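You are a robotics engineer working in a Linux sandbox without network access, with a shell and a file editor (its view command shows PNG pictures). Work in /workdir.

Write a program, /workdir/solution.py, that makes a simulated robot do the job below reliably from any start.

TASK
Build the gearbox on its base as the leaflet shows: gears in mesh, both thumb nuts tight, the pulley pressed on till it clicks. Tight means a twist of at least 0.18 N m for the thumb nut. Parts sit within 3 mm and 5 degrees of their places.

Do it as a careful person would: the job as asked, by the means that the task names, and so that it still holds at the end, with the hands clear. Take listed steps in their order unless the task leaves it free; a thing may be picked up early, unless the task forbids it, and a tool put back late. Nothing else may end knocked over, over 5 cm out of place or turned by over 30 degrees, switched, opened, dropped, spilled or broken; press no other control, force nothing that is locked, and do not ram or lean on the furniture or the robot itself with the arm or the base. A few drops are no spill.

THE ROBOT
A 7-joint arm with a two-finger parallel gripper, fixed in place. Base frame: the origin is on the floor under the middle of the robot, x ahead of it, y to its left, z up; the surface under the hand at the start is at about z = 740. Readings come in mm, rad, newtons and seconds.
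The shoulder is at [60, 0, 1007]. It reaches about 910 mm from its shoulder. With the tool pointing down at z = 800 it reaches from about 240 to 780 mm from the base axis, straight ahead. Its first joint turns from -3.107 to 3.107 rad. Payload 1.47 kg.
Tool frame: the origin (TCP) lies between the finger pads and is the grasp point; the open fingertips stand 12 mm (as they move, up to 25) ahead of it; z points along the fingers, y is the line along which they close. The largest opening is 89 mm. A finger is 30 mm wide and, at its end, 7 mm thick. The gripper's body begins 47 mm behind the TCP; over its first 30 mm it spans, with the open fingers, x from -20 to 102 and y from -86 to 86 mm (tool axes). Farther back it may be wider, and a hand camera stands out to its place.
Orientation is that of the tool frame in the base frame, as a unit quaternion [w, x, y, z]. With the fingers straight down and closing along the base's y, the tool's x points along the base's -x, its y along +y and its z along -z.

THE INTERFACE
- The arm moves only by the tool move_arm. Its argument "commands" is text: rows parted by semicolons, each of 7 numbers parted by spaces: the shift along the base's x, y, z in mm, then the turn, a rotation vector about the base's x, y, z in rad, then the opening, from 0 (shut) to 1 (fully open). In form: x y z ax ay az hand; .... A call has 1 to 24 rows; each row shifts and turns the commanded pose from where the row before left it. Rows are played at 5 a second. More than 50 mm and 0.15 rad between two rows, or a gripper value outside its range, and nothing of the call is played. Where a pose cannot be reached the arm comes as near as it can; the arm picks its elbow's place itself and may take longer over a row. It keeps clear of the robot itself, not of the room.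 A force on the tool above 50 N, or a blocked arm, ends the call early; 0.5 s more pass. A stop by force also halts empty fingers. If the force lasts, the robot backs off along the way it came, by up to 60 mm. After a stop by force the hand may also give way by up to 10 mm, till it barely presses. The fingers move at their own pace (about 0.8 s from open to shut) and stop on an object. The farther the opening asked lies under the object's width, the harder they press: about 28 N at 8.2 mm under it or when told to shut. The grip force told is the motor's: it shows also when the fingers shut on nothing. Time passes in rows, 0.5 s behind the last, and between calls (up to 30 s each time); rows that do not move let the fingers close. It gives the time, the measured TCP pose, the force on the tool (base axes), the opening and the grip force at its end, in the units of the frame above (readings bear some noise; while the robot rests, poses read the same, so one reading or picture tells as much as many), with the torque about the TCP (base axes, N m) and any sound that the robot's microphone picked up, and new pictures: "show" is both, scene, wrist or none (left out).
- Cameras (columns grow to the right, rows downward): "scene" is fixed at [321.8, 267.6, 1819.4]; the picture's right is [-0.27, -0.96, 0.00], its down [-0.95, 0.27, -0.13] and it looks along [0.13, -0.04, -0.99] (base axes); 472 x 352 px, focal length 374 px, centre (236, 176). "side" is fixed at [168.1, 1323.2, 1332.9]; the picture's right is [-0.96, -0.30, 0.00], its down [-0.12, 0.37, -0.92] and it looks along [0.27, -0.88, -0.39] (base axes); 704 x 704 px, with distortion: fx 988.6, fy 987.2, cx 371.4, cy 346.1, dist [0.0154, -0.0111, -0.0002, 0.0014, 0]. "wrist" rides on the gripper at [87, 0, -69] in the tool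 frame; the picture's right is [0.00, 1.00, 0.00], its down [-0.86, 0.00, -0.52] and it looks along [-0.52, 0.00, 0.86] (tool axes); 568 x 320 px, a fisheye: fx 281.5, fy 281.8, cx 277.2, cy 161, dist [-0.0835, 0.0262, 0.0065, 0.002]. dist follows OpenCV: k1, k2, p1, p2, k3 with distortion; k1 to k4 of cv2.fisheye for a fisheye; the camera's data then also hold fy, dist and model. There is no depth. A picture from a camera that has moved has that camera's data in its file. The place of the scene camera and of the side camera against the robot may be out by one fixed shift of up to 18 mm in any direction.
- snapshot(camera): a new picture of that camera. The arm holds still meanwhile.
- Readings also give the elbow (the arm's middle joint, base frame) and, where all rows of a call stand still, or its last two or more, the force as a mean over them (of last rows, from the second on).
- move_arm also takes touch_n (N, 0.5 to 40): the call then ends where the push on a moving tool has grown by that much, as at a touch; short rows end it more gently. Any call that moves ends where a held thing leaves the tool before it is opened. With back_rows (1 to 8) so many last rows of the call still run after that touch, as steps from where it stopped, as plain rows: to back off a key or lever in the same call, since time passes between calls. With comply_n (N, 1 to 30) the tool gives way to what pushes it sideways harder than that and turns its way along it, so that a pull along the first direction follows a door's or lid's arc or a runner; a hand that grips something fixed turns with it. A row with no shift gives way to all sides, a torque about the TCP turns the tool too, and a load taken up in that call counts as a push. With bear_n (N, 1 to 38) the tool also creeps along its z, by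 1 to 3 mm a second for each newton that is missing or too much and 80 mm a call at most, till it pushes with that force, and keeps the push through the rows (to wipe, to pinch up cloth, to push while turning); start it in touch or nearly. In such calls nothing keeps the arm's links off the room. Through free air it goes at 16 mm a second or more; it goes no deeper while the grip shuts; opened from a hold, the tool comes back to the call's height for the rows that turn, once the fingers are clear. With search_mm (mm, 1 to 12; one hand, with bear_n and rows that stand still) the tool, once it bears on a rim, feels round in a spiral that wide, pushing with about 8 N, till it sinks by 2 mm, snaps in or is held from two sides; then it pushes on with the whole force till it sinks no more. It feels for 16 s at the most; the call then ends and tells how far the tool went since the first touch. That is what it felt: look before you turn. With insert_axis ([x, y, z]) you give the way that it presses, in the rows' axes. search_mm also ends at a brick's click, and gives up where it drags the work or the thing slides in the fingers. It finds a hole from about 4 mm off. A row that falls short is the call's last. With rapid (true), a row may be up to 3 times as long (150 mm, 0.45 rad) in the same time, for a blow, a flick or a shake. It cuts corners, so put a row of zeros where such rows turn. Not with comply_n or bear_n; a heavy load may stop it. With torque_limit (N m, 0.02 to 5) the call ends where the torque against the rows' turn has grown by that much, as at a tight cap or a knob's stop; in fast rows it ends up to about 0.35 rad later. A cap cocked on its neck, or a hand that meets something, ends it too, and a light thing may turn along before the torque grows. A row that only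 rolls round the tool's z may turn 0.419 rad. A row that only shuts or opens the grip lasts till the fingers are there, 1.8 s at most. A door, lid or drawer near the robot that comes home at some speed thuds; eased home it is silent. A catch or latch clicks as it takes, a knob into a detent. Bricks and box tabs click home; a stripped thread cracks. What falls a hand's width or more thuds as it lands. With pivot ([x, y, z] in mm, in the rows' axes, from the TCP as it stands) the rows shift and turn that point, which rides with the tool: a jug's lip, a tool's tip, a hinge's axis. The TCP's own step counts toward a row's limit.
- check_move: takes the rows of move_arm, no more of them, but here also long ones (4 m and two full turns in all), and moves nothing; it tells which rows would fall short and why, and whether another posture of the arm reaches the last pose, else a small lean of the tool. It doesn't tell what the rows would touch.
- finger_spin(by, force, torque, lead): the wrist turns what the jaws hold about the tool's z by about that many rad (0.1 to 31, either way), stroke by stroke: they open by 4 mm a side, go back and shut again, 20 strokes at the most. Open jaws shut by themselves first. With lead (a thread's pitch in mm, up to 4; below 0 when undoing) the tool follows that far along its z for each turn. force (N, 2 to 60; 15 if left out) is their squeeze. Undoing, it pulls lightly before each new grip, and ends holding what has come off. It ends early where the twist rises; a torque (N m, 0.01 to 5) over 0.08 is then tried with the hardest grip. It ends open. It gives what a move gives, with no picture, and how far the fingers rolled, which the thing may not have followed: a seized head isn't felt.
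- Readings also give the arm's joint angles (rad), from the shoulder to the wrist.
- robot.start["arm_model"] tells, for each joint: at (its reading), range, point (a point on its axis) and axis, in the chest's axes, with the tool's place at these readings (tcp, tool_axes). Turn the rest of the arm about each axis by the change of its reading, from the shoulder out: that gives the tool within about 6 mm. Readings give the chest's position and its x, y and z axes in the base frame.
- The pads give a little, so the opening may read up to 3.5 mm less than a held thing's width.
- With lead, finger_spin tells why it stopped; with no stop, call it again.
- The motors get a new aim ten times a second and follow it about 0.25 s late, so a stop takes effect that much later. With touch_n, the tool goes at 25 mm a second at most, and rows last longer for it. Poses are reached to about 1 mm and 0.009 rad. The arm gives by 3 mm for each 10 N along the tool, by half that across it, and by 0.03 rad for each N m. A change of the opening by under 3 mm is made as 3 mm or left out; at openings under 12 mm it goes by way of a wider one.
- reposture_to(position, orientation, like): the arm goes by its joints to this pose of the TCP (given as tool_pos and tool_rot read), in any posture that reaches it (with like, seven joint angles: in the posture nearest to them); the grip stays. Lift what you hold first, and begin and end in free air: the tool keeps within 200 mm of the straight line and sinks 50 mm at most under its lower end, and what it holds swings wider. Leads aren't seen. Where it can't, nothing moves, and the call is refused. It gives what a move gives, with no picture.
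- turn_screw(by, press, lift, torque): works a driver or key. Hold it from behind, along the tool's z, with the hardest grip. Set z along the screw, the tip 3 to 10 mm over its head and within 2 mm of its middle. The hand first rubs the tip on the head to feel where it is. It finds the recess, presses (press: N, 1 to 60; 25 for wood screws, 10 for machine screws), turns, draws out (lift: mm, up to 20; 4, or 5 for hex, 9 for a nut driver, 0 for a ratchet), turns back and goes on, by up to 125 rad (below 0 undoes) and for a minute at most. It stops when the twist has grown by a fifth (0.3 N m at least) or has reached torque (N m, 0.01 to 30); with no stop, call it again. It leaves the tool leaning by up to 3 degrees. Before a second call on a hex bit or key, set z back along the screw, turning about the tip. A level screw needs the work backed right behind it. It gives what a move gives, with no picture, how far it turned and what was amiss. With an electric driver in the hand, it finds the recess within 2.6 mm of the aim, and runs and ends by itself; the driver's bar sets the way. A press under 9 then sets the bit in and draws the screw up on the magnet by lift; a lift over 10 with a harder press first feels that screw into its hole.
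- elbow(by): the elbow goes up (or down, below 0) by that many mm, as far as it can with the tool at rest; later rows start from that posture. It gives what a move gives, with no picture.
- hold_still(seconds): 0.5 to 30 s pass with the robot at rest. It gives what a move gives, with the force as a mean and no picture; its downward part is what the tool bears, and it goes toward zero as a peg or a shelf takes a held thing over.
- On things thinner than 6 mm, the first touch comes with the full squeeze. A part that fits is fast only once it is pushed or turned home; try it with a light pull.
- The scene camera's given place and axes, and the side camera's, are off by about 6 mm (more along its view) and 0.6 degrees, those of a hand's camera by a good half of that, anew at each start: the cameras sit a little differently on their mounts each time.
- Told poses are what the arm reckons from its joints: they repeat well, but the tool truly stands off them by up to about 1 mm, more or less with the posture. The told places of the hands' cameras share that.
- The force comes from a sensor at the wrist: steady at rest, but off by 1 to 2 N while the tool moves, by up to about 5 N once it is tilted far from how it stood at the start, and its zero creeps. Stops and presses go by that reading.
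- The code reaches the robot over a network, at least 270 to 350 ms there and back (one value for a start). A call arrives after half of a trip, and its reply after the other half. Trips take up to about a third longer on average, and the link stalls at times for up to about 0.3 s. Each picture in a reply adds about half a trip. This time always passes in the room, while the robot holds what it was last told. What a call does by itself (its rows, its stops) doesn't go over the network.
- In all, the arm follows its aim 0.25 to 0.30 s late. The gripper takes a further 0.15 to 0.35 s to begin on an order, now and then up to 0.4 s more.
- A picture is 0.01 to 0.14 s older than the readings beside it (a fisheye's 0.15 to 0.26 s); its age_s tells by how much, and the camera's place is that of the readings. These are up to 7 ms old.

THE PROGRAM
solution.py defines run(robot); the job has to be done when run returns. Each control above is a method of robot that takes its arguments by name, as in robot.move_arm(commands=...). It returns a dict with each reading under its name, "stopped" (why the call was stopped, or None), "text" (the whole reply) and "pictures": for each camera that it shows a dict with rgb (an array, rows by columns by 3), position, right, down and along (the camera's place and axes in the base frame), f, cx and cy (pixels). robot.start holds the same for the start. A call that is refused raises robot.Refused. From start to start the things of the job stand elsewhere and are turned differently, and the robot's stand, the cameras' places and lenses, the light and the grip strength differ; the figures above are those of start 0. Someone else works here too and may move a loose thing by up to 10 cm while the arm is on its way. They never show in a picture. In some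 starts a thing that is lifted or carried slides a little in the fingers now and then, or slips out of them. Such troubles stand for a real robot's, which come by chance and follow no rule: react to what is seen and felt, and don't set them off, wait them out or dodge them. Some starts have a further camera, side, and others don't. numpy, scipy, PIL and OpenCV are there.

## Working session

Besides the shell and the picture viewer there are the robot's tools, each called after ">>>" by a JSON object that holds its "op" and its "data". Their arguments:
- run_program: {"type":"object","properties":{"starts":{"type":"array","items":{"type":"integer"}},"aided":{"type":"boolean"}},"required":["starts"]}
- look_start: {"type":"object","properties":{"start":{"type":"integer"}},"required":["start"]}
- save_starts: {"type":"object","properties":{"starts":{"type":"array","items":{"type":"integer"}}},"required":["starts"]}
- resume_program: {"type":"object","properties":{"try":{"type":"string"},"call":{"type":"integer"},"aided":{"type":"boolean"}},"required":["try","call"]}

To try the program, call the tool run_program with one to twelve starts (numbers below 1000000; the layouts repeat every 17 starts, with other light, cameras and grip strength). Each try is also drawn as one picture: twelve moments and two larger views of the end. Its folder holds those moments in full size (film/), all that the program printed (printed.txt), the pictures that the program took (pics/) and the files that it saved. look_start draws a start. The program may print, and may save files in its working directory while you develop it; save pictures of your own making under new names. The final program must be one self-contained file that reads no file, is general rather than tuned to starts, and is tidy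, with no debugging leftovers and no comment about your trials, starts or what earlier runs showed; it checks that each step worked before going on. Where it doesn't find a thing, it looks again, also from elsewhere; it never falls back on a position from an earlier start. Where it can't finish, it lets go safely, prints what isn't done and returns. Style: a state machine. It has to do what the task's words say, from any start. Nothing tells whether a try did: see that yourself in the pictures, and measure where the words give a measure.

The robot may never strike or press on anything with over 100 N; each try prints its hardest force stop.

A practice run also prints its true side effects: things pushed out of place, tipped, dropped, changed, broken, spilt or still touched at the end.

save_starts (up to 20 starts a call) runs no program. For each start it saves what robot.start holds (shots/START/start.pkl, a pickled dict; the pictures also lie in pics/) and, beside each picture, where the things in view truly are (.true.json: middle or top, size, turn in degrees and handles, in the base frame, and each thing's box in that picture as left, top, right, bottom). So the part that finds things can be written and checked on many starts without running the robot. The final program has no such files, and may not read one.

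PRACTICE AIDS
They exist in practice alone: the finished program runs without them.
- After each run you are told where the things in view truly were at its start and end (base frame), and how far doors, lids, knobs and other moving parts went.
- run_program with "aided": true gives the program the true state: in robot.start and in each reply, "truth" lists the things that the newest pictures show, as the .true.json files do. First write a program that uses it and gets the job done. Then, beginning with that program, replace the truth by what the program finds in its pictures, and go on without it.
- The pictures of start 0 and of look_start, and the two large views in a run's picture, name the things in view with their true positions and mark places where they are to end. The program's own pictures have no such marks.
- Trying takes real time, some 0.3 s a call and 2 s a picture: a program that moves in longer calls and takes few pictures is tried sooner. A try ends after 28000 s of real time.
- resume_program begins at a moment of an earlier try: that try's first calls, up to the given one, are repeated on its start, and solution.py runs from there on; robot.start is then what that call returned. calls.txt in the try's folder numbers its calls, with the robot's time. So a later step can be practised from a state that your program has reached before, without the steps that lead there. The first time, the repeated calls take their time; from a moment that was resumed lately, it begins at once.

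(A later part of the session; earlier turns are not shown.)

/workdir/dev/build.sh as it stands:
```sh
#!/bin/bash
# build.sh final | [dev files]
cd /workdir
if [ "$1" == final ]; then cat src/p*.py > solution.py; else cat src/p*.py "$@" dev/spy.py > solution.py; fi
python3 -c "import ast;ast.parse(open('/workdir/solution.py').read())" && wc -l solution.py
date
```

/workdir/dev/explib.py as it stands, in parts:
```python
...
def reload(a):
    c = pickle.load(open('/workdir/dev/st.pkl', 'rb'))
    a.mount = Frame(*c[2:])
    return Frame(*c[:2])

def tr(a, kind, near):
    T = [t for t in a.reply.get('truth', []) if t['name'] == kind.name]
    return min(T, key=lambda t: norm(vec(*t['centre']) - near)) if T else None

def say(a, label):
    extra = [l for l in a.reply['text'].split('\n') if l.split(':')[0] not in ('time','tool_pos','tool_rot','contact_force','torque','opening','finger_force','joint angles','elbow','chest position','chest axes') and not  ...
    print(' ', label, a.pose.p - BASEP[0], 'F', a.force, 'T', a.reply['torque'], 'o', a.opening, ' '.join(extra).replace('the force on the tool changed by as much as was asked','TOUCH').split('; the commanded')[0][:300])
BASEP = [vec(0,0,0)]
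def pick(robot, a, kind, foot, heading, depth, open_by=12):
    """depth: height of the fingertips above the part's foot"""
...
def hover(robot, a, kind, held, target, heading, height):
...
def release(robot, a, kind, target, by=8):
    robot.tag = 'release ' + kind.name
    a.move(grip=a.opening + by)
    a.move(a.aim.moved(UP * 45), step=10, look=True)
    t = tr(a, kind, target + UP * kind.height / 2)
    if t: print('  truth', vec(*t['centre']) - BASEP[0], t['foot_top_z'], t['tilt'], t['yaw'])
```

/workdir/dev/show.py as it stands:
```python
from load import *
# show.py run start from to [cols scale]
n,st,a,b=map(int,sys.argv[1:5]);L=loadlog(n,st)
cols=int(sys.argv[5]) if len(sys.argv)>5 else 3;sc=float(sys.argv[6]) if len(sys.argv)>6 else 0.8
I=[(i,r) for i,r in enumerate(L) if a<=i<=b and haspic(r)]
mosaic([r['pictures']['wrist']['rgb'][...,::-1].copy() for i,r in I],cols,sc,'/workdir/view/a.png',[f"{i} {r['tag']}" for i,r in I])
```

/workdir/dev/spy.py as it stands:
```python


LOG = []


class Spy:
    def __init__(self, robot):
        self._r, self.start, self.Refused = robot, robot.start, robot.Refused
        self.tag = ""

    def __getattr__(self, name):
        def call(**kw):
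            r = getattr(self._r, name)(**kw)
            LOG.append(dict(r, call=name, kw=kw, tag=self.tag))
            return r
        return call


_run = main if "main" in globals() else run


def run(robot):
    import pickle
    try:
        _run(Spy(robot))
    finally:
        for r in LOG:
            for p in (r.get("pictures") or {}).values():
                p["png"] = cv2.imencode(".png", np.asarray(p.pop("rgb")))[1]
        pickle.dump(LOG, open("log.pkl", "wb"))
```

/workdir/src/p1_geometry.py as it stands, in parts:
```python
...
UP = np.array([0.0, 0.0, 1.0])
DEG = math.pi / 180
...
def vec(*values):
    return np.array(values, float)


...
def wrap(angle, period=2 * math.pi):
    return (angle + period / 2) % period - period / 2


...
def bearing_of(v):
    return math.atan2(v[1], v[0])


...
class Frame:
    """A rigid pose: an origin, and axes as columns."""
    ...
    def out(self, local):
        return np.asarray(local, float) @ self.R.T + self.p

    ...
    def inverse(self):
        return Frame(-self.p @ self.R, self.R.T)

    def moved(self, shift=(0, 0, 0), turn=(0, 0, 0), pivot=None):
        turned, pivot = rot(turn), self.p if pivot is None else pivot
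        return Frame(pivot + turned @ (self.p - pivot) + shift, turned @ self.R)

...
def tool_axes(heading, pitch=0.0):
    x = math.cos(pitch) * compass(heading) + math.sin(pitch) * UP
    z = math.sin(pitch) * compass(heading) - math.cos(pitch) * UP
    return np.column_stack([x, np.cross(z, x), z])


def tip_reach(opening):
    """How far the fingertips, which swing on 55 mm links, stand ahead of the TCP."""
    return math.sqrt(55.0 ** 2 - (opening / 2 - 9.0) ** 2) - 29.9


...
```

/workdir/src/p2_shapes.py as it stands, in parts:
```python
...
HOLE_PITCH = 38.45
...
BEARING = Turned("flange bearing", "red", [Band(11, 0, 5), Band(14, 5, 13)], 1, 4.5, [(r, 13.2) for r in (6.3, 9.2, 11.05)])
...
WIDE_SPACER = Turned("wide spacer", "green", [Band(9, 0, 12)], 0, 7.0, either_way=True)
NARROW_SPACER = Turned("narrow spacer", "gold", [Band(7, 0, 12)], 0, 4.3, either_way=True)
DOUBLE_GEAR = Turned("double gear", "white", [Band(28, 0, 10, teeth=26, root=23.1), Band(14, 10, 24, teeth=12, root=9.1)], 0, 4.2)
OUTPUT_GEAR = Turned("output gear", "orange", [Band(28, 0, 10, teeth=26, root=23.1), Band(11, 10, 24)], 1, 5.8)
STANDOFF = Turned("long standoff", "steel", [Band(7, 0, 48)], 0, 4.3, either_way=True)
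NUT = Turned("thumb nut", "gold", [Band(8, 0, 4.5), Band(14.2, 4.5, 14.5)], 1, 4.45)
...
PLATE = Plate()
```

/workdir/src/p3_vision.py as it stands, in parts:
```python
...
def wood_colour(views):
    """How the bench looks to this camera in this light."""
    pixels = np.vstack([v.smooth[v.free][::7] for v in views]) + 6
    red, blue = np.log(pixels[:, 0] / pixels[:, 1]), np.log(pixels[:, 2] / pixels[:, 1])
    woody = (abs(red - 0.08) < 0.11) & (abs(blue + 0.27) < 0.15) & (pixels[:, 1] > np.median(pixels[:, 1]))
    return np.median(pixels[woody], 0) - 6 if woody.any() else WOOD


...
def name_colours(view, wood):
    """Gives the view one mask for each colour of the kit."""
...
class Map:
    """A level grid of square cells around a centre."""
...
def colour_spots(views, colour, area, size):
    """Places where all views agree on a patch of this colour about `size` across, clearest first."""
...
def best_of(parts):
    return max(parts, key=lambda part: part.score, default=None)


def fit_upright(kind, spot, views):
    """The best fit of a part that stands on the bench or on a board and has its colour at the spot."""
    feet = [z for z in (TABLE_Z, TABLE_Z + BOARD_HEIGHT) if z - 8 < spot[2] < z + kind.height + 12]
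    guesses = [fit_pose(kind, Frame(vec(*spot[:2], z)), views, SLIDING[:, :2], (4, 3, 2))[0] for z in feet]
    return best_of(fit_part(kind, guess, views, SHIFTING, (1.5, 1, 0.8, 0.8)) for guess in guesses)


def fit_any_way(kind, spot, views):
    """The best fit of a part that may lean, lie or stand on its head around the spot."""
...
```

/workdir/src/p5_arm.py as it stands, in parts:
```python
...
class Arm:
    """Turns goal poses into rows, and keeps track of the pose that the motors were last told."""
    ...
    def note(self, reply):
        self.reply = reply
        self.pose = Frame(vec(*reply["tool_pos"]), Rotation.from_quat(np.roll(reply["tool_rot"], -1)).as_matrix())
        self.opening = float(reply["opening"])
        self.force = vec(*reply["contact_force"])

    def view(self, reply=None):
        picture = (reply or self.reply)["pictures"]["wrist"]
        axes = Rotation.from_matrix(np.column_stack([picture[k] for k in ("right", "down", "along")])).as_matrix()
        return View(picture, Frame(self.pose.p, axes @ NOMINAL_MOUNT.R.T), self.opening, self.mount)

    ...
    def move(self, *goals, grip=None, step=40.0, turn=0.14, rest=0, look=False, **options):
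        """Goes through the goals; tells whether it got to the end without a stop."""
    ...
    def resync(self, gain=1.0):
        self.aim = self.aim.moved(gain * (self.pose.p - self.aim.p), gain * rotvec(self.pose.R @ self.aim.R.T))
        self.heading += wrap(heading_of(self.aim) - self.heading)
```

View /workdir/view/a.png

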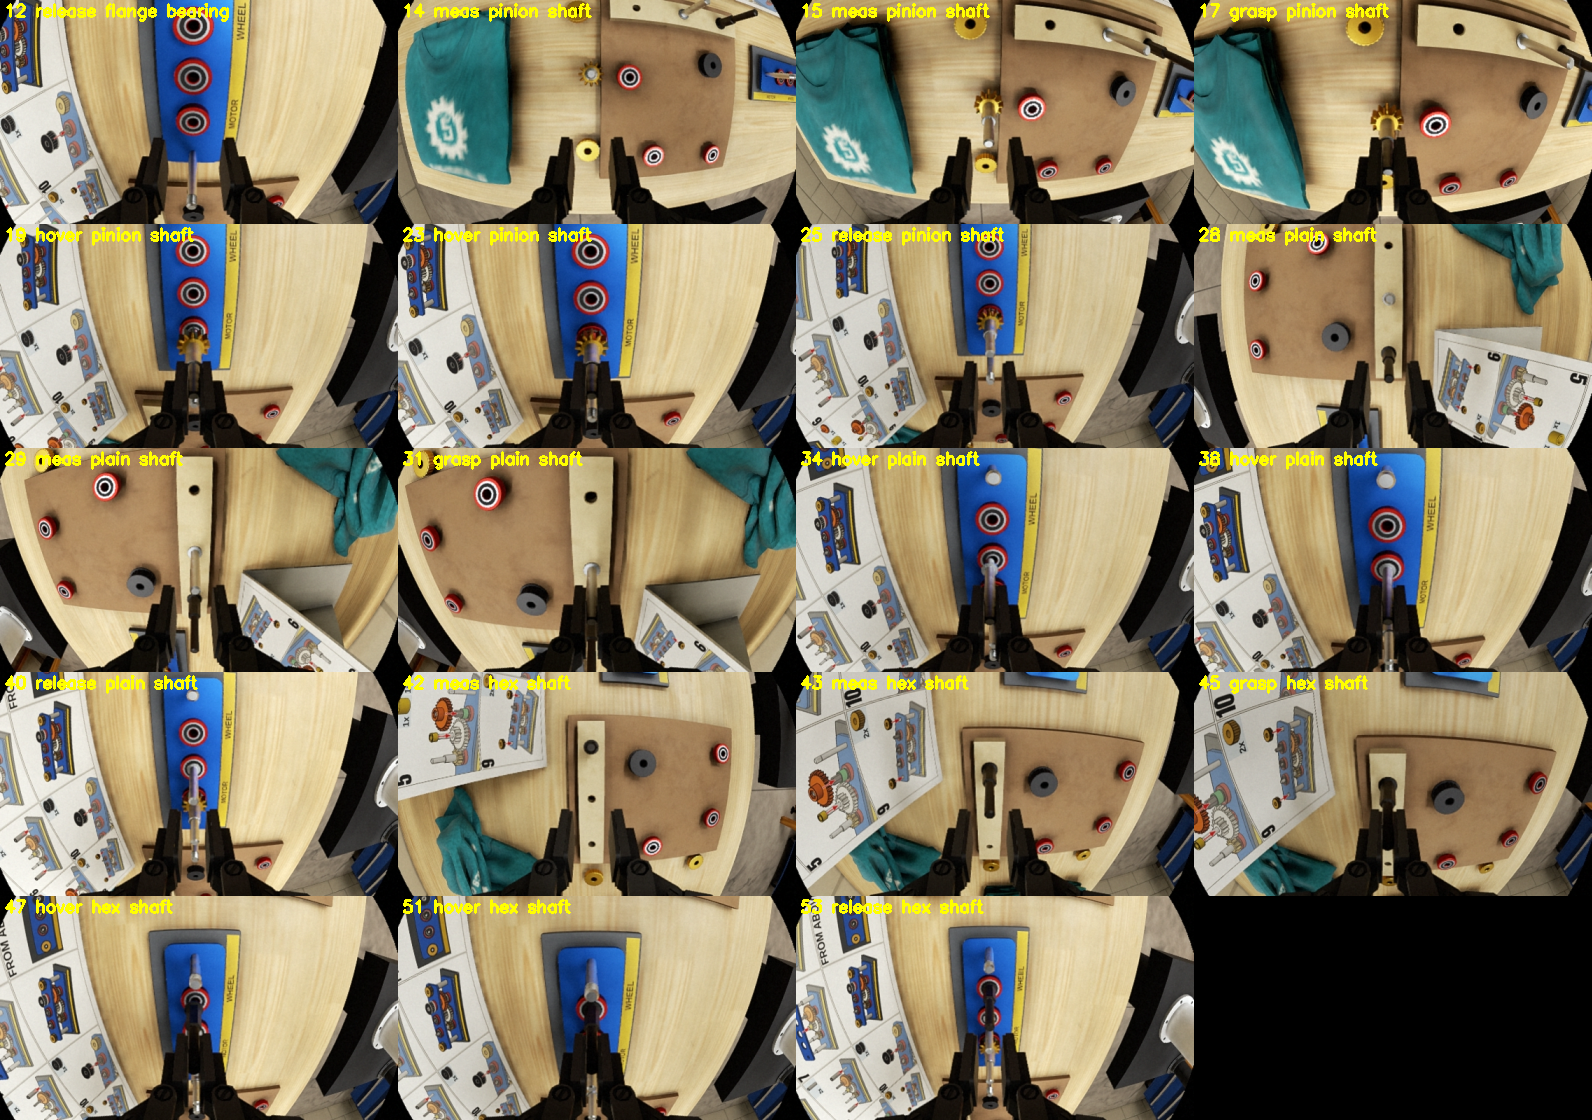

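```bash
cd /workdir
cat > dev/exp4.py <<'E'

def main(robot):
    a = Arm(robot)
    base = reload(a); base = base.moved((-1.05,0.1,0.5),(0,0,.005)); a.mount = a.mount.moved(UP*-0.5); BASEP[0] = base.p
    a.move(a.aim.moved(UP*40))
    c = vec(584,-340,749); V=[]
    robot.tag='lying'
    for h,t,d in [(-90,20,(0,50,130)),(-90,0,(0,0,70)),(0,0,(0,0,70))]:
        a.move(Frame(c+d, tool_axes(h*DEG,t*DEG)), grip=34, look=True); V.append(a.view())
    w=wood_colour(V); [name_colours(v,w) for v in V]
    p=fit_any_way(WIDE_SPACER,c,V); print(p.centre,p.pose.axis,p.score)
    h=wrap(bearing_of(p.pose.axis)+60*DEG,math.pi)-60*DEG
    R=tool_axes(h,-22*DEG); g=Frame(p.centre-R@vec(6,0,tip_reach(18)-4),R)
    a.move(g.moved(UP*40),look=True); a.move(g,step=4,touch_n=4); say(a,'at'); a.move(grip=0,look=True); say(a,'shut')
    held=a.pose.inverse()@p.pose
    a.move(a.aim.moved(UP*70),step=20)
    R=tool_axes(-20*DEG,45*DEG); q=Frame(vec(0,0,0),R)@held; sk=q.out(WIDE_SPACER.skin)
    g=Frame(vec(610,-400,740)-vec(*q.out(WIDE_SPACER.middle)[:2],sk[:,2].min()),R); print('tilt',q.tilt/DEG)
    a.move(g.moved(UP*70),g.moved(UP*15),look=True); say(a,'above'); a.move(g.moved(UP*-3),step=2,touch_n=3); say(a,'down'); print(a.pose.p-g.p)
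    a.move(grip=32,look=True); a.move(a.aim.moved(UP*60),step=15,look=True)
    t=tr(a,WIDE_SPACER,c); print(t['centre'],t['tilt'])
    if t['tilt'] not in (0,180): return
    for kind, foot, h, depth, y, z, hov, h2, off in [(WIDE_SPACER,(*t['centre'][:2], 740), -90, 4, -1, 8.7, 78, -90, 0), (DOUBLE_GEAR, (369, -246, 751), -90, 2, 0, 8.7, 63, -90, 0)]:
        held = pick(robot, a, kind, vec(*foot), h * DEG, depth, 16)
        target = base.out((0, y * HOLE_PITCH, z))
        held = hover(robot, a, kind, held, target + X * off, h2 * DEG, hov)
        for k in range(2):
            a.move(a.aim.moved(UP * -((a.pose @ held).p[2]-target[2]+3)), step=4, touch_n=5); say(a, 'down'); print('  foot', (a.pose @ held).p - target)
            if (a.pose @ held).p[2] - target[2] > hov-12:
                a.move(rest=5, bear_n=4, search_mm=3); a.resync(); say(a, 'search'); print('  foot', (a.pose @ held).p - target)
            else: break
        a.move(look=True)
        if kind is WIDE_SPACER: release(robot, a, kind, target)
E
dev/build.sh dev/explib.py dev/exp4.py; tail -2 runs/007_start16/calls.txt
```

```text
858 solution.py
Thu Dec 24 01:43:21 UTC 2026
100 285.3 s move_arm
101 287.6 s move_arm
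```

>>> {"op": "resume_program", "data": {"try": "007_start16", "call": 101, "aided": true}}

```text
start 16: the program ran to its end; ended at 370 s after 34 calls; force stops 0; side effects: gb double is still touched; picture: runs/008_start16/film.png
truly, at the start (base frame, mm): flange bearing middle [500.0, 228.0, 757.0], turned 149.0 degrees; flange bearing middle [418.0, 280.0, 757.0], turned -90.0 degrees; flange bearing middle [366.0, 254.0, 757.0], turned -7.0 degrees; flange bearing middle [414.0, 203.0, 757.0], turned -173.0 degrees; flange bearing middle [360.0, 160.0, 757.0], turned -90.0 degrees; flange bearing middle [460.0, 289.0, 757.0], turned -88.0 degrees; pinion shaft middle [463.0, 331.0, 779.0], turned 1.0 degrees; plain shaft middle [542.0, 220.0, 787.0], turned -90.0 degrees; hex shaft middle [542.0, 160.0, 794.0], turned -90.0 degrees; double gear middle [369.0, -246.0, 763.0], turned -47.0 degrees; wide spacer middle [584.0, -340.0, 749.0], turned -89.0 degrees; output gear middle [466.0, -436.0, 752.0], turned -146.0 degrees; narrow spacer middle [543.0, -224.0, 757.0], turned -39.0 degrees; long standoff middle [524.0, -188.0, 775.0], turned 150.0 degrees; long standoff middle [542.0, -256.0, 775.0], turned -90.0 degrees; bearing plate middle [470.0, -280.0, 764.0], turned -90.0 degrees
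truly, at the end (base frame, mm): flange bearing middle [484.0, 9.0, 764.0], turned 61.0 degrees; flange bearing middle [484.0, -30.0, 763.0], turned -87.0 degrees; flange bearing middle [366.0, 254.0, 757.0], turned -7.0 degrees; flange bearing middle [484.0, -68.0, 764.0], turned -172.0 degrees; flange bearing middle [360.0, 160.0, 757.0], turned -90.0 degrees; flange bearing middle [460.0, 289.0, 757.0], turned -88.0 degrees; pinion shaft middle [484.0, 9.0, 797.0], turned -90.0 degrees; plain shaft middle [484.0, -30.0, 793.0], turned 92.0 degrees; hex shaft middle [485.0, -69.0, 800.0], turned -90.0 degrees; double gear middle [484.0, -30.0, 784.0], turned -47.0 degrees; wide spacer middle [484.0, -69.0, 778.0], turned -62.0 degrees; output gear middle [466.0, -436.0, 752.0], turned -146.0 degrees; narrow spacer middle [543.0, -224.0, 757.0], turned -39.0 degrees; long standoff middle [524.0, -188.0, 775.0], turned 150.0 degrees; long standoff middle [542.0, -256.0, 775.0], turned -90.0 degrees; bearing plate middle [470.0, -280.0, 764.0], turned -90.0 degrees
[ 584.29 -340.36  750.01] [1.   0.01 0.01] 0.6665760334920218
  at [ 102.28 -310.46    9.43] F [-0.7 -0.6  0.4] T [0.1, -0.12, -0.01] o 33.7 
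  shut [ 102.48 -310.36    9.53] F [-0.9 -0.4  0.2] T [0.07, -0.14, -0.01] o 18.0 mean force: [-0.91, -0.26, 0.4]
tilt 21.92347184426977
  above [ 108.18 -362.86   13.03] F [0.5 0.  1. ] T [0.03, 0.15, -0.02] o 18.0 mean force: [0.56, -0.04, 0.77]
  down [ 107.78 -363.16    6.13] F [0.3 0.1 1.5] T [0.04, 0.16, -0.01] o 18.0 stopped in row 6: TOUCH
[-0.09  0.19  9.02]
[601.0, -397.0, 746.0] 0
wide spacer fit [-0.59 -0.23 -0.22] 0.68
  shut 18.0 27.8 held [-0.11  0.21 29.42] seen [-0.81  0.29 29.41] 0.55
  in hand [-0.69  0.53 29.41] 0.6 free [-2.6   0.37 31.51] [ 0. -0. -1.] 0.65
  err [-0.11 -0.52 77.43]
  down [  1.28 -39.86  65.43] F [-0.6 -0.2  1.5] T [0.09, -0.04, 0.01] o 18.0 stopped in row 15: TOUCH
  foot [ 0.49 -0.72 27.33]
  truth [ -0.02 -38.86  15.73] [772.0, 784.0] 0 -62.0
double gear fit [0.16 0.01 0.31] 0.59
  shut 55.6 28.3 held [ 0.46 -0.26 23.49] seen [ 0.43  0.16 23.49] 0.71
  in hand [ 0.54  0.18 23.49] 0.66 free [ 0.28  0.15 23.64] [ 0.01  0.   -1.  ] 0.66
  err [-0.11  0.21 63.04]
  down [ 0.58  0.64 33.63] F [-0.3 -0.4  1.1] T [0.05, -0.08, 0.02] o 55.6 stopped in row 17: TOUCH
  foot [0.42 0.11 1.44]
```

```bash
cd /workdir && cat > dev/exp4.py <<'E'

def yaws(a):
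    print('   ', [(t['name'][:6], t['yaw'], t['foot_top_z'][0], t['tilt']) for t in a.reply['truth'] if t['name'] in ('pinion shaft','double gear','plain shaft','hex shaft','output gear')])
def main(robot):
    a = Arm(robot); a.grip=0
    base = reload(a); base = base.moved((-1.05,0.1,0.5),(0,0,.005)); a.mount = a.mount.moved(UP*-0.5); BASEP[0] = base.p
    for d in (3,3,3,-3,-3,-3,-3):
        a.move(a.aim.moved(turn=UP*d*DEG),look=True); yaws(a); print(a.reply['torque'],a.force)
    for d in (4,7,10):
        a.move(a.aim.moved(UP*14),step=4); a.move(a.aim.moved(turn=UP*d*DEG))
        a.move(a.aim.moved(UP*-17),step=2,touch_n=4,look=True); say(a,'down %d'%d); yaws(a)
        if a.pose.p[2]-base.p[2]>37:
            a.move(a.aim.moved(turn=UP*15*DEG),turn=DEG,bear_n=3,look=True); a.resync(); say(a,'turn'); yaws(a)
    release(robot, a, DOUBLE_GEAR, base.p)
    for kind, foot, h, depth, y, z, hov, h2, off in [(NARROW_SPACER,(543,-224,751), 10, 3, 0, 34, 39, -90, 0), (OUTPUT_GEAR, (466,-436, 740), -90, 12, -1, 22, 65, -90, 0)]:
        if kind is NARROW_SPACER: h=-80
        held = pick(robot, a, kind, vec(*foot), h * DEG, depth, 10)
        target = base.out((0, y * HOLE_PITCH, z))
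        held = hover(robot, a, kind, held, target + X * off, h2 * DEG, hov)
        for k in range(2):
            a.move(a.aim.moved(UP * -((a.pose @ held).p[2]-target[2]+3)), step=4, touch_n=5); say(a, 'down'); print('  foot', (a.pose @ held).p - target)
            if (a.pose @ held).p[2] - target[2] > hov-12:
                a.move(rest=5, bear_n=4, search_mm=3); a.resync(); say(a, 'search'); print('  foot', (a.pose @ held).p - target)
            else: break
        a.move(look=True)
        if kind is NARROW_SPACER: release(robot, a, kind, target)
    yaws(a)
    for k in range(5):
        if (a.pose @ held).p[2]-target[2]<2: break
        a.move(a.aim.moved(turn=UP*20*DEG),turn=1.5*DEG,bear_n=3,look=True); a.resync(); say(a,'turn'); yaws(a)
    release(robot, a, kind, target)
E
dev/build.sh dev/explib.py dev/exp4.py; tail -1 runs/008_start16/calls.txt
```

```text
856 solution.py
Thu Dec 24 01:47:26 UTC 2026
135 369.3 s move_arm
```

>>> {"op": "resume_program", "data": {"try": "008_start16", "call": 135, "aided": true}}

```text
start 16: the program ran to its end; ended at 458 s after 43 calls; force stops 0; side effects: none; picture: runs/009_start16/film.png
truly, at the start (base frame, mm): flange bearing middle [500.0, 228.0, 757.0], turned 149.0 degrees; flange bearing middle [418.0, 280.0, 757.0], turned -90.0 degrees; flange bearing middle [366.0, 254.0, 757.0], turned -7.0 degrees; flange bearing middle [414.0, 203.0, 757.0], turned -173.0 degrees; flange bearing middle [360.0, 160.0, 757.0], turned -90.0 degrees; flange bearing middle [460.0, 289.0, 757.0], turned -88.0 degrees; pinion shaft middle [463.0, 331.0, 779.0], turned 1.0 degrees; plain shaft middle [542.0, 220.0, 787.0], turned -90.0 degrees; hex shaft middle [542.0, 160.0, 794.0], turned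 -90.0 degrees; double gear middle [369.0, -246.0, 763.0], turned -47.0 degrees; wide spacer middle [584.0, -340.0, 749.0], turned -89.0 degrees; output gear middle [466.0, -436.0, 752.0], turned -146.0 degrees; narrow spacer middle [543.0, -224.0, 757.0], turned -39.0 degrees; long standoff middle [524.0, -188.0, 775.0], turned 150.0 degrees; long standoff middle [542.0, -256.0, 775.0], turned -90.0 degrees; bearing plate middle [470.0, -280.0, 764.0], turned -90.0 degrees
truly, at the end (base frame, mm): flange bearing middle [484.0, 9.0, 764.0], turned 61.0 degrees; flange bearing middle [484.0, -30.0, 764.0], turned -90.0 degrees; flange bearing middle [366.0, 254.0, 757.0], turned -7.0 degrees; flange bearing middle [485.0, -68.0, 764.0], turned -172.0 degrees; flange bearing middle [360.0, 160.0, 757.0], turned -90.0 degrees; flange bearing middle [460.0, 289.0, 757.0], turned -88.0 degrees; pinion shaft middle [484.0, 9.0, 797.0], turned -103.0 degrees; plain shaft middle [484.0, -30.0, 793.0], turned 92.0 degrees; hex shaft middle [485.0, -68.0, 800.0], turned -88.0 degrees; double gear middle [484.0, -30.0, 784.0], turned -16.0 degrees; wide spacer middle [485.0, -69.0, 778.0], turned -61.0 degrees; output gear middle [485.0, -68.0, 796.0], turned -147.0 degrees; narrow spacer middle [484.0, -30.0, 802.0], turned -51.0 degrees; long standoff middle [524.0, -188.0, 775.0], turned 150.0 degrees; long standoff middle [542.0, -256.0, 775.0], turned -90.0 degrees; bearing plate middle [470.0, -280.0, 764.0], turned -90.0 degrees
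e', -44.0, 772.0, 0), ('output', -146.0, 740.0, 0)]
[0.08, -0.04, 0.01] [-0.5 -0.4  0.7]
    [('pinion', -96.0, 758.0, 0), ('plain ', 93.0, 758.0, 0), ('hex sh', -90.0, 758.0, 0), ('double', -47.0, 772.0, 0), ('output', -146.0, 740.0, 0)]
[0.01, -0.03, 0.01] [-0.5  0.   0.7]
    [('pinion', -91.0, 758.0, 0), ('plain ', 92.0, 758.0, 0), ('hex sh', -90.0, 758.0, 0), ('double', -50.0, 772.0, 0), ('output', -146.0, 740.0, 0)]
[0.04, -0.05, 0.02] [-0.4 -0.2  0.3]
  down 4 [ 0.28  0.34 33.43] F [-0.5 -0.4  1.1] T [0.07, -0.01, 0.01] o 55.6 stopped in row 10: TOUCH
    [('pinion', -92.0, 758.0, 0), ('plain ', 92.0, 758.0, 0), ('hex sh', -90.0, 758.0, 0), ('double', -46.0, 772.0, 0), ('output', -146.0, 740.0, 0)]
  down 7 [ 0.78 -0.46 43.43] F [-0.5 -0.7  0.9] T [0.08, -0.04, 0.02] o 55.6 stopped in row 5: TOUCH
    [('pinion', -92.0, 758.0, 1), ('plain ', 92.0, 758.0, 4), ('hex sh', -90.0, 758.0, 0), ('double', -39.0, 779.0, 5), ('output', -146.0, 740.0, 0)]
  turn [ 0.28  0.14 36.03] F [ 0.  -0.6  0.4] T [0.07, -0.05, 0.0] o 55.6 mean force: [-0.34, -0.64, 0.51]
    [('pinion', -103.0, 758.0, 0), ('plain ', 94.0, 758.0, 3), ('hex sh', -90.0, 758.0, 0), ('double', -24.0, 772.0, 4), ('output', -146.0, 740.0, 0)]
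  down 10 [ 0.38  0.24 33.93] F [-0.3 -0.1  2.5] T [0.04, 0.02, 0.01] o 55.6 mean force: [-0.44, -0.44, 2.24]
    [('pinion', -104.0, 758.0, 0), ('plain ', 92.0, 758.0, 3), ('hex sh', -90.0, 758.0, 0), ('double', -14.0, 769.0, 5), ('output', -146.0, 740.0, 0)]
  truth [-0.02  0.14 21.73] [772.0, 796.0] 0 -14.0
narrow spacer fit [-0.12 -0.12  0.85] 0.58
  shut 14.0 27.8 held [-0.22  0.3  28.45] seen [-0.07 -0.46 28.45] 0.35
  in hand [ 0.03  0.25 28.44] 0.61 free [-2.    0.05 30.63] [-0.    0.01 -1.  ] 0.66
  err [-0.39 -0.2  39.19]
  down [-0.12 -0.36 62.93] F [-0.2 -0.7  1.5] T [0.07, -0.05, 0.0] o 14.0 stopped in row 11: TOUCH
  foot [-0.29 -0.3   0.49]
  truth [-0.02  0.14 39.73] [796.0, 808.0] 0 -49.0
output gear fit [-0.13 -0.12  0.22] 0.64
  shut 22.0 28.0 held [-0.34  0.18 36.98] seen [-0.62  0.23 36.98] 0.52
  in hand [-0.57  0.35 36.98] 0.53 free [-1.74  0.23 37.65] [ 0.03  0.   -1.  ] 0.53
  err [ 0.05  0.22 64.87]
  down [  1.08 -38.76  58.53] F [-0.6 -0.5  1.2] T [0.04, -0.02, -0.01] o 22.0 stopped in row 17: TOUCH
  foot [ 0.36  0.22 -0.43]
    [('pinion', -103.0, 758.0, 0), ('plain ', 92.0, 758.0, 0), ('hex sh', -88.0, 758.0, 0), ('double', -17.0, 772.0, 0), ('output', -146.0, 784.0, 0)]
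  truth [  0.98 -37.86  33.73] [784.0, 808.0] 0 -147.0
```

```bash
cd /workdir && head -c 3500 runs/009_start16/printed.txt
```

```text
    [('pinion', -91.0, 758.0, 0), ('plain ', 92.0, 758.0, 0), ('hex sh', -90.0, 758.0, 0), ('double', -44.0, 772.0, 0), ('output', -146.0, 740.0, 0)]
[0.04, -0.08, 0.0] [-0.2 -0.6  0.4]
    [('pinion', -97.0, 758.0, 0), ('plain ', 92.0, 758.0, 0), ('hex sh', -90.0, 758.0, 0), ('double', -41.0, 772.0, 0), ('output', -146.0, 740.0, 0)]
[0.08, -0.04, 0.0] [ 0.  -0.9  0.3]
    [('pinion', -105.0, 758.0, 0), ('plain ', 93.0, 758.0, 0), ('hex sh', -90.0, 758.0, 0), ('double', -38.0, 772.0, 0), ('output', -146.0, 740.0, 0)]
[0.01, -0.05, 0.0] [-0.6  0.1  0.4]
    [('pinion', -105.0, 758.0, 0), ('plain ', 93.0, 758.0, 0), ('hex sh', -90.0, 758.0, 0), ('double', -41.0, 772.0, 0), ('output', -146.0, 740.0, 0)]
[0.05, -0.03, 0.01] [-0.4 -0.3  0.2]
    [('pinion', -102.0, 758.0, 0), ('plain ', 93.0, 758.0, 0), ('hex sh', -90.0, 758.0, 0), ('double', -44.0, 772.0, 0), ('output', -146.0, 740.0, 0)]
[0.08, -0.04, 0.01] [-0.5 -0.4  0.7]
    [('pinion', -96.0, 758.0, 0), ('plain ', 93.0, 758.0, 0), ('hex sh', -90.0, 758.0, 0), ('double', -47.0, 772.0, 0), ('output', -146.0, 740.0, 0)]
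[0.01, -0.03, 0.01] [-0.5  0.   0.7]
    [('pinion', -91.0, 758.0, 0), ('plain ', 92.0, 758.0, 0), ('hex sh', -90.0, 758.0, 0), ('double', -50.0, 772.0, 0), ('output', -146.0, 740.0, 0)]
[0.04, -0.05, 0.02] [-0.4 -0.2  0.3]
  down 4 [ 0.28  0.34 33.43] F [-0.5 -0.4  1.1] T [0.07, -0.01, 0.01] o 55.6 stopped in row 10: TOUCH
    [('pinion', -92.0, 758.0, 0), ('plain ', 92.0, 758.0, 0), ('hex sh', -90.0, 758.0, 0), ('double', -46.0, 772.0, 0), ('output', -146.0, 740.0, 0)]
  down 7 [ 0.78 -0.46 43.43] F [-0.5 -0.7  0.9] T [0.08, -0.04, 0.02] o 55.6 stopped in row 5: TOUCH
    [('pinion', -92.0, 758.0, 1), ('plain ', 92.0, 758.0, 4), ('hex sh', -90.0, 758.0, 0), ('double', -39.0, 779.0, 5), ('output', -146.0, 740.0, 0)]
  turn [ 0.28  0.14 36.03] F [ 0.  -0.6  0.4] T [0.07, -0.05, 0.0] o 55.6 mean force: [-0.34, -0.64, 0.51]
    [('pinion', -103.0, 758.0, 0), ('plain ', 94.0, 758.0, 3), ('hex sh', -90.0, 758.0, 0), ('double', -24.0, 772.0, 4), ('output', -146.0, 740.0, 0)]
  down 10 [ 0.38  0.24 33.93] F [-0.3 -0.1  2.5] T [0.04, 0.02, 0.01] o 55.6 mean force: [-0.44, -0.44, 2.24]
    [('pinion', -104.0, 758.0, 0), ('plain ', 92.0, 758.0, 3), ('hex sh', -90.0, 758.0, 0), ('double', -14.0, 769.0, 5), ('output', -146.0, 740.0, 0)]
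  truth [-0.02  0.14 21.73] [772.0, 796.0] 0 -14.0
narrow spacer fit [-0.12 -0.12  0.85] 0.58
  shut 14.0 27.8 held [-0.22  0.3  28.45] seen [-0.07 -0.46 28.45] 0.35
  in hand [ 0.03  0.25 28.44] 0.61 free [-2.    0.05 30.63] [-0.    0.01 -1.  ] 0.66
  err [-0.39 -0.2  39.19]
  down [-0.12 -0.36 62.93] F [-0.2 -0.7  1.5] T [0.07, -0.05, 0.0] o 14.0 stopped in row 11: TOUCH
  foot [-0.29 -0.3   0.49]
  truth [-0.02  0.14 39.73] [796.0, 808.0] 0 -49.0
output gear fit [-0.13 -0.12  0.22] 0.64
  shut 22.0 28.0 held [-0.34  0.18 36.98] seen [-0.62  0.23 36.98] 0.52
  in hand [-0.57  0.35 36.98] 0.53 free [-1.74  0.23 37.65] [ 0.03  0.   -1.  ] 0.53
  err [ 0.05  0.22 64.87]
  down [  1.08 -38.76  58.53] F [-0.6 -0.5  1.2] T [0.04, -0.02, -0.01] o 22.0 stopped in row 17: TOUCH
  foot [ 0.36  0.22 -0.43]
    [('pinion', -103.0, 758.0, 0), ('plain ', 92.0, 758.0, 0), ('hex sh', -88.0, 758.0, 0), ('double', -17.0, 772.0, 0), ('output', -146.0, 784.0, 0)]
  truth [  0.98 -37.86  33.73] [784.0, 808.0] 0 -147.0
```

```bash
cd /workdir
cat >> dev/explib.py <<'E'

def findit(robot,a,kind,c):
    V=[];robot.tag='find'
    a.move(Frame(vec(*a.aim.p[:2], max(a.aim.p[2], 900)), a.aim.R))
    for d in (20,90):
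        a.move(Frame(vec(c[0],c[1]+d,890), tool_axes(-90*DEG,20*DEG)), grip=89, look=True); V.append(a.view())
    w=wood_colour(V); [name_colours(v,w) for v in V]
    p=best_of(filter(None,[fit_upright(kind,s,V) for s in colour_spots(V,kind.colour,Map(c,40,40,2.),24)]))
    print('found',p.pose.p,p.score)
    return vec(*p.pose.p[:2],740 if p.pose.p[2]<746 else 751)
E
cat > dev/exp4.py <<'E'

def main(robot):
    a = Arm(robot)
    base = reload(a); base = base.moved((-1.05,0.1,0.5),(0,0,.005)); a.mount = a.mount.moved(UP*-0.5); BASEP[0] = base.p
    for kind, foot, h, depth, y, z, hov, h2, rim in [(STANDOFF,(524,-188,751), -90, 34, 80, 0, 68, -90, 63), (STANDOFF, (542,-256, 751), -90, 34, -80, 0, 68, -90, 63),
            (PLATE,(470,-280,761),-90,-3,0,48,40,-89.45,15),(BEARING,(366,254,751),-90,6.5,38.45,49,31,-90,25),(BEARING,(360,160,751),-90,6.5,0,49,24,90,17),(BEARING,(460,289,751),-90,6.5,-38.45,49,37,-90,31),
            (NUT,(405,335),-90,9.5,80,54,16,-90,9)]:
        if len(foot)==2: foot=findit(robot,a,kind,foot)
        held = pick(robot, a, kind, vec(*foot), h * DEG, depth, 12)
        target = base.out((0, y, z))
        held = hover(robot, a, kind, held, target, h2 * DEG, hov)
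        for k in range(2):
            a.move(a.aim.moved(UP * -((a.pose @ held).p[2]-target[2]+3)), step=2.5, touch_n=5); say(a, 'down'); print('  foot', (a.pose @ held).p - target)
            if (a.pose @ held).p[2] - target[2] > rim-1.5:
                a.move(rest=5, bear_n=4, search_mm=3); a.resync(); say(a, 'search'); print('  foot', (a.pose @ held).p - target)
            else: break
        a.move(look=True)
        if kind is not NUT: release(robot, a, kind, target)
E
dev/build.sh dev/explib.py dev/exp4.py; tail -1 runs/009_start16/calls.txt
```

```text
853 solution.py
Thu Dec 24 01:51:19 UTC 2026
178 458.2 s move_arm
```

>>> {"op": "resume_program", "data": {"try": "009_start16", "call": 178, "aided": true}}

```text
start 16: the program ran to its end; ended at 651 s after 88 calls; force stops 0; side effects: gb nut0 is still touched; picture: runs/010_start16/film.png
truly, at the start (base frame, mm): flange bearing middle [500.0, 228.0, 757.0], turned 149.0 degrees; flange bearing middle [418.0, 280.0, 757.0], turned -90.0 degrees; flange bearing middle [366.0, 254.0, 757.0], turned -7.0 degrees; flange bearing middle [414.0, 203.0, 757.0], turned -173.0 degrees; flange bearing middle [360.0, 160.0, 757.0], turned -90.0 degrees; flange bearing middle [460.0, 289.0, 757.0], turned -88.0 degrees; pinion shaft middle [463.0, 331.0, 779.0], turned 1.0 degrees; plain shaft middle [542.0, 220.0, 787.0], turned -90.0 degrees; hex shaft middle [542.0, 160.0, 794.0], turned -90.0 degrees; double gear middle [369.0, -246.0, 763.0], turned -47.0 degrees; wide spacer middle [584.0, -340.0, 749.0], turned -89.0 degrees; output gear middle [466.0, -436.0, 752.0], turned -146.0 degrees; narrow spacer middle [543.0, -224.0, 757.0], turned -39.0 degrees; long standoff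 middle [524.0, -188.0, 775.0], turned 150.0 degrees; long standoff middle [542.0, -256.0, 775.0], turned -90.0 degrees; bearing plate middle [470.0, -280.0, 764.0], turned -90.0 degrees
truly, at the end (base frame, mm): flange bearing middle [484.0, -30.0, 764.0], turned -90.0 degrees; flange bearing middle [484.0, 9.0, 817.0], turned -6.0 degrees; flange bearing middle [484.0, -68.0, 764.0], turned -172.0 degrees; flange bearing middle [484.0, -30.0, 817.0], turned 90.0 degrees; flange bearing middle [484.0, -68.0, 817.0], turned -87.0 degrees; pinion shaft middle [484.0, 9.0, 797.0], turned -103.0 degrees; plain shaft middle [484.0, -30.0, 793.0], turned 92.0 degrees; hex shaft middle [485.0, -68.0, 800.0], turned -88.0 degrees; double gear middle [484.0, -30.0, 784.0], turned -16.0 degrees; wide spacer middle [484.0, -69.0, 778.0], turned -61.0 degrees; output gear middle [485.0, -68.0, 796.0], turned -148.0 degrees; narrow spacer middle [484.0, -30.0, 802.0], turned -51.0 degrees; long standoff middle [484.0, 50.0, 786.0], turned 149.0 degrees; long standoff middle [485.0, -110.0, 786.0], turned -100.0 degrees; bearing plate middle [484.0, -30.0, 813.0], turned -89.0 degrees; thumb nut middle [483.0, 50.0, 831.0], turned 31.0 degrees
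 row 5: TOUCH
  foot [ 0.83  0.58 -0.69]
  truth [-0.02 80.14 23.73] [762.0, 810.0] 0 149.0
long standoff fit [-0.02  0.33 -1.52] 0.72
  shut 14.0 27.7 held [ 0.08 -0.37 59.12] seen [-1.49  0.15 59.12] 0.36
  in hand [-1.5  -0.05 59.12] 0.47 free [ 1.39 -0.21 55.14] [ 0.02  0.02 -1.  ] 0.62
  err [-0.02 -0.34 67.74]
  down [  1.28 -81.56 119.73] F [-0.5 -0.7  0.5] T [0.1, -0.1, 0.0] o 14.0 stopped in row 6: TOUCH
  foot [ 0.48 -0.14 60.64]
  truth [  0.98 -78.86  23.73] [762.0, 810.0] 0 -101.0
bearing plate fit [-0.01 -0.02  0.52] 0.82
  shut 56.0 27.8 held [ 0.42  0.31 18.98] seen [ 0.21  0.17 18.98] 0.72
  in hand [ 0.18  0.14 18.98] 0.66 free [ 0.21  0.22 19.01] [-0.  0. -1.] 0.69
  err [-0.37 -0.   39.65]
  down [ 0.28  0.54 67.13] F [-0.8 -0.7  0.8] T [0.18, -0.06, 0.03] o 56.0 stopped in row 18: TOUCH
  foot [0.2  0.38 0.15]
  truth [-0.02  0.14 50.73] [810.0, 816.0] 0 -90.0
flange bearing fit [0.   0.16 0.15] 0.85
  shut 27.5 28.3 held [ 0.18  0.35 31.55] seen [ 0.11  0.17 31.55] 0.76
  in hand [ 0.09  0.2  31.55] 0.77 free [-1.11  0.04 32.5 ] [ 0.02  0.01 -1.  ] 0.79
  err [ 0.16 -0.46 30.47]
  down [-0.12 38.34 80.53] F [-0.6 -0.5  1. ] T [0.07, -0.03, -0.01] o 27.5 stopped in row 14: TOUCH
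  foot [ 0.16 -0.26 -0.03]
  truth [-0.02 38.14 54.73] [811.0, 824.0] 0 -6.0
flange bearing fit [ 0.18  0.21 -0.12] 0.86
  shut 28.1 27.9 held [ 0.28  0.12 31.62] seen [-0.36  0.19 31.63] 0.78
  in hand [-0.39  0.23 31.63] 0.79 free [-1.19  0.22 32.17] [ 0.02 -0.   -1.  ] 0.8
  err [ 0.58 -1.18 23.71]
  down [ 0.68 -0.46 80.23] F [-0.4 -0.7  1.1] T [0.09, -0.04, 0.0] o 28.1 stopped in row 11: TOUCH
  foot [ 0.88 -0.78 -0.39]
  truth [-0.02  0.14 54.73] [811.0, 824.0] 0 90.0
flange bearing fit [ 0.06 -0.07  0.74] 0.83
  shut 28.1 27.4 held [ 0.27 -0.24 31.36] seen [ 0.72  0.09 31.36] 0.77
  in hand [ 0.67  0.14 31.36] 0.79 free [-0.87  0.01 32.72] [ 0.02  0.02 -1.  ] 0.81
  err [-0.03  0.05 36.59]
  down [  0.28 -37.86  80.83] F [-0.5 -1.1  0.9] T [0.07, -0.07, 0.0] o 28.1 stopped in row 16: TOUCH
  foot [-0.03 -0.05  0.49]
  truth [ -0.02 -37.86  54.73] [811.0, 824.0] 0 -87.0
found [371.72 334.59 738.82] 0.6531481016603914
thumb nut fit [ 0.36  0.82 -0.33] 0.68
  shut 28.1 28.4 held [ 0.05 -0.13 34.23] seen [-0.43  0.09 34.23] 0.6
  in hand [-0.71  0.16 34.23] 0.56 free [-3.39  0.26 36.85] [ 0.01 -0.01 -1.  ] 0.65
  err [ 0.31 -0.32 16.28]
  down [-0.62 80.14 94.93] F [-0.1 -0.6  0.8] T [0.18, -0.02, 0.02] o 28.1 stopped in row 6: TOUCH
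  foot [0.21 0.88 6.68]
```

```bash
cd /workdir && head -c 1800 runs/010_start16/printed.txt; tail -1 runs/010_start16/calls.txt
```

```text
long standoff fit [ 0.03  0.1  -0.2 ] 0.75
  shut 14.0 28.0 held [-0.5  -0.4  59.29] seen [-0.97 -0.36 59.29] 0.42
  in hand [-1.29 -0.24 59.29] 0.5 free [-0.08 -0.4  57.54] [ 0.02  0.02 -1.  ] 0.55
  err [-0.57 -0.66 68.11]
  down [-0.52 79.44 58.63] F [0.  0.3 1.6] T [0.11, -0.03, 0.0] o 14.0 stopped in row 5: TOUCH
  foot [ 0.83  0.58 -0.69]
  truth [-0.02 80.14 23.73] [762.0, 810.0] 0 149.0
long standoff fit [-0.02  0.33 -1.52] 0.72
  shut 14.0 27.7 held [ 0.08 -0.37 59.12] seen [-1.49  0.15 59.12] 0.36
  in hand [-1.5  -0.05 59.12] 0.47 free [ 1.39 -0.21 55.14] [ 0.02  0.02 -1.  ] 0.62
  err [-0.02 -0.34 67.74]
  down [  1.28 -81.56 119.73] F [-0.5 -0.7  0.5] T [0.1, -0.1, 0.0] o 14.0 stopped in row 6: TOUCH
  foot [ 0.48 -0.14 60.64]
  truth [  0.98 -78.86  23.73] [762.0, 810.0] 0 -101.0
bearing plate fit [-0.01 -0.02  0.52] 0.82
  shut 56.0 27.8 held [ 0.42  0.31 18.98] seen [ 0.21  0.17 18.98] 0.72
  in hand [ 0.18  0.14 18.98] 0.66 free [ 0.21  0.22 19.01] [-0.  0. -1.] 0.69
  err [-0.37 -0.   39.65]
  down [ 0.28  0.54 67.13] F [-0.8 -0.7  0.8] T [0.18, -0.06, 0.03] o 56.0 stopped in row 18: TOUCH
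  foot [0.2  0.38 0.15]
  truth [-0.02  0.14 50.73] [810.0, 816.0] 0 -90.0
flange bearing fit [0.   0.16 0.15] 0.85
  shut 27.5 28.3 held [ 0.18  0.35 31.55] seen [ 0.11  0.17 31.55] 0.76
  in hand [ 0.09  0.2  31.55] 0.77 free [-1.11  0.04 32.5 ] [ 0.02  0.01 -1.  ] 0.79
  err [ 0.16 -0.46 30.47]
  down [-0.12 38.34 80.53] F [-0.6 -0.5  1. ] T [0.07, -0.03, -0.01] o 27.5 stopped in row 14: TOUCH
  foot [ 0.16 -0.26 -0.03]
  truth [-0.02 38.14 54.73] [811.0, 824.0] 0 -6.0
flange bearing fit [ 0.18  0.21 -0.12] 0.86
  shut 28.1 27.9 held [ 0.28  0.12 31.62] seen [-0.36  0.19 31.63] 0.78
  in hand [-0.39  0.23 31.63] 0.79 free [-1.19  0.22 32.17] [ 0.02 -0.   -1.  ] 0.266 650.6 s move_arm
```

```bash
cd /workdir && cat > dev/exp4.py <<'E'

def main(robot):
    a = Arm(robot)
    base = reload(a); base = base.moved((-1.05,0.1,0.5),(0,0,.005)); a.mount = a.mount.moved(UP*-0.5); BASEP[0] = base.p
    print(robot.start.keys())
    for k in range(8):
        a.note(robot.finger_spin(by=6.28,force=15,torque=0.25,lead=1.25)); a.resync(); a.grip=a.opening; say(a,'spin'); print(a.reply['time'],a.reply['stopped'],a.reply['joint angles'][6])
        st=a.reply['stopped']
        if k==0: print(a.reply.keys())
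        a.move(look=True)
        print([ (t['centre'],t['yaw'],t['tilt'],t['foot_top_z']) for t in a.reply['truth'] if 'nut' in t['name']])
        if st: break
E
dev/build.sh dev/explib.py dev/exp4.py
```

```text
847 solution.py
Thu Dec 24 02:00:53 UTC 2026
```

>>> {"op": "resume_program", "data": {"try": "010_start16", "call": 266, "aided": true}}

```text
start 16: the program ran to its end; ended at 846 s after 14 calls; force stops 0; side effects: none; picture: runs/011_start16/film.png
truly, at the start (base frame, mm): flange bearing middle [500.0, 228.0, 757.0], turned 149.0 degrees; flange bearing middle [418.0, 280.0, 757.0], turned -90.0 degrees; flange bearing middle [366.0, 254.0, 757.0], turned -7.0 degrees; flange bearing middle [414.0, 203.0, 757.0], turned -173.0 degrees; flange bearing middle [360.0, 160.0, 757.0], turned -90.0 degrees; flange bearing middle [460.0, 289.0, 757.0], turned -88.0 degrees; pinion shaft middle [463.0, 331.0, 779.0], turned 1.0 degrees; plain shaft middle [542.0, 220.0, 787.0], turned -90.0 degrees; hex shaft middle [542.0, 160.0, 794.0], turned -90.0 degrees; double gear middle [369.0, -246.0, 763.0], turned -47.0 degrees; wide spacer middle [584.0, -340.0, 749.0], turned -89.0 degrees; output gear middle [466.0, -436.0, 752.0], turned -146.0 degrees; narrow spacer middle [543.0, -224.0, 757.0], turned -39.0 degrees; long standoff middle [524.0, -188.0, 775.0], turned 150.0 degrees; long standoff middle [542.0, -256.0, 775.0], turned -90.0 degrees; bearing plate middle [470.0, -280.0, 764.0], turned -90.0 degrees
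truly, at the end (base frame, mm): flange bearing middle [483.0, 9.0, 764.0], turned 61.0 degrees; flange bearing middle [484.0, -30.0, 764.0], turned -90.0 degrees; flange bearing middle [483.0, 9.0, 817.0], turned -6.0 degrees; flange bearing middle [484.0, -68.0, 764.0], turned -172.0 degrees; flange bearing middle [484.0, -30.0, 817.0], turned 91.0 degrees; flange bearing middle [484.0, -68.0, 817.0], turned -87.0 degrees; pinion shaft middle [483.0, 9.0, 797.0], turned -103.0 degrees; plain shaft middle [484.0, -30.0, 793.0], turned 92.0 degrees; hex shaft middle [484.0, -68.0, 800.0], turned -88.0 degrees; double gear middle [483.0, -30.0, 784.0], turned -16.0 degrees; wide spacer middle [484.0, -69.0, 778.0], turned -61.0 degrees; output gear middle [485.0, -68.0, 796.0], turned -148.0 degrees; long standoff middle [483.0, 50.0, 786.0], turned 149.0 degrees; long standoff middle [485.0, -109.0, 786.0], turned -100.0 degrees; bearing plate middle [484.0, -30.0, 813.0], turned -89.0 degrees; thumb nut middle [483.0, 50.0, 823.0], turned 16.0 degrees
dict_keys(['stopped', 'text', 'time', 'tool_pos', 'tool_rot', 'contact_force', 'mean force', 'torque', 'opening', 'finger_force', 'joint angles', 'elbow', "joints allow a turn about the tool's z of", 'chest position', 'chest axes', 'truth', 'pictures', 'arm_model'])
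  spin [-0.72 80.04 93.83] F [-0.1 -1.   0.4] T [0.15, -0.02, 0.0] o 41.9 mean force: [-0.17, -1.06, 0.39] fingers rolled: 6.283 strokes: 3
678.6 None 1.667
dict_keys(['stopped', 'text', 'time', 'tool_pos', 'tool_rot', 'contact_force', 'mean force', 'torque', 'opening', 'finger_force', 'joint angles', 'elbow', 'chest position', 'chest axes', 'fingers rolled', 'strokes', 'truth', 'pictures'])
[([483.0, 50.0, 830.0], 32.0, 0, [822.0, 837.0])]
  spin [-0.92 79.44 92.33] F [-0.3 -0.4  0.4] T [0.07, -0.05, 0.01] o 41.9 mean force: [-0.16, -0.42, 0.43] fingers rolled: 6.283 strokes: 3
708.9 None 1.676
[([483.0, 50.0, 828.0], 32.0, 0, [821.0, 836.0])]
  spin [-0.92 79.64 91.23] F [-0.1  0.   0.4] T [0.0, -0.02, 0.02] o 41.9 mean force: [-0.12, -0.02, 0.55] fingers rolled: 6.283 strokes: 3
739.0 None 1.665
[([483.0, 50.0, 827.0], 33.0, 0, [820.0, 835.0])]
  spin [-1.12 80.34 90.03] F [ 0.1 -0.2  0.4] T [0.02, 0.02, 0.01] o 41.9 mean force: [0.18, 0.02, 0.48] fingers rolled: 6.283 strokes: 3
769.4 None 1.674
[([483.0, 50.0, 826.0], 35.0, 0, [818.0, 833.0])]
  spin [-0.72 80.14 90.13] F [-0.1 -0.3  0.6] T [0.04, -0.01, 0.01] o 41.9 mean force: [-0.24, -0.34, 0.04] fingers rolled: 6.283 strokes: 3
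799.4 None 1.672
[([483.0, 50.0, 825.0], 37.0, 0, [817.0, 832.0])]
  spin [-1.62 80.04 89.03] F [-0.5 -0.6  0.4] T [0.09, -0.05, 0.03] o 41.9 mean force: [-0.42, -0.3, 0.63] fingers rolled: 6.283 strokes: 3
830.2 None 1.667
[([483.0, 50.0, 823.0], 39.0, 0, [816.0, 831.0])]
  spin [-1.72 79.94 89.13] F [-0.3 -0.5  0.3] T [0.07, -0.04, 0.03] o 41.6 mean force: [-0.25, -0.35, 0.41] fingers rolled: 0.367 strokes: 2 stopped: the twist at the wrist rose to the torque asked for
844.8 the twist at the wrist rose to the torque asked for 2.187
[([483.0, 50.0, 823.0], 16.0, 0, [816.0, 831.0])]
```

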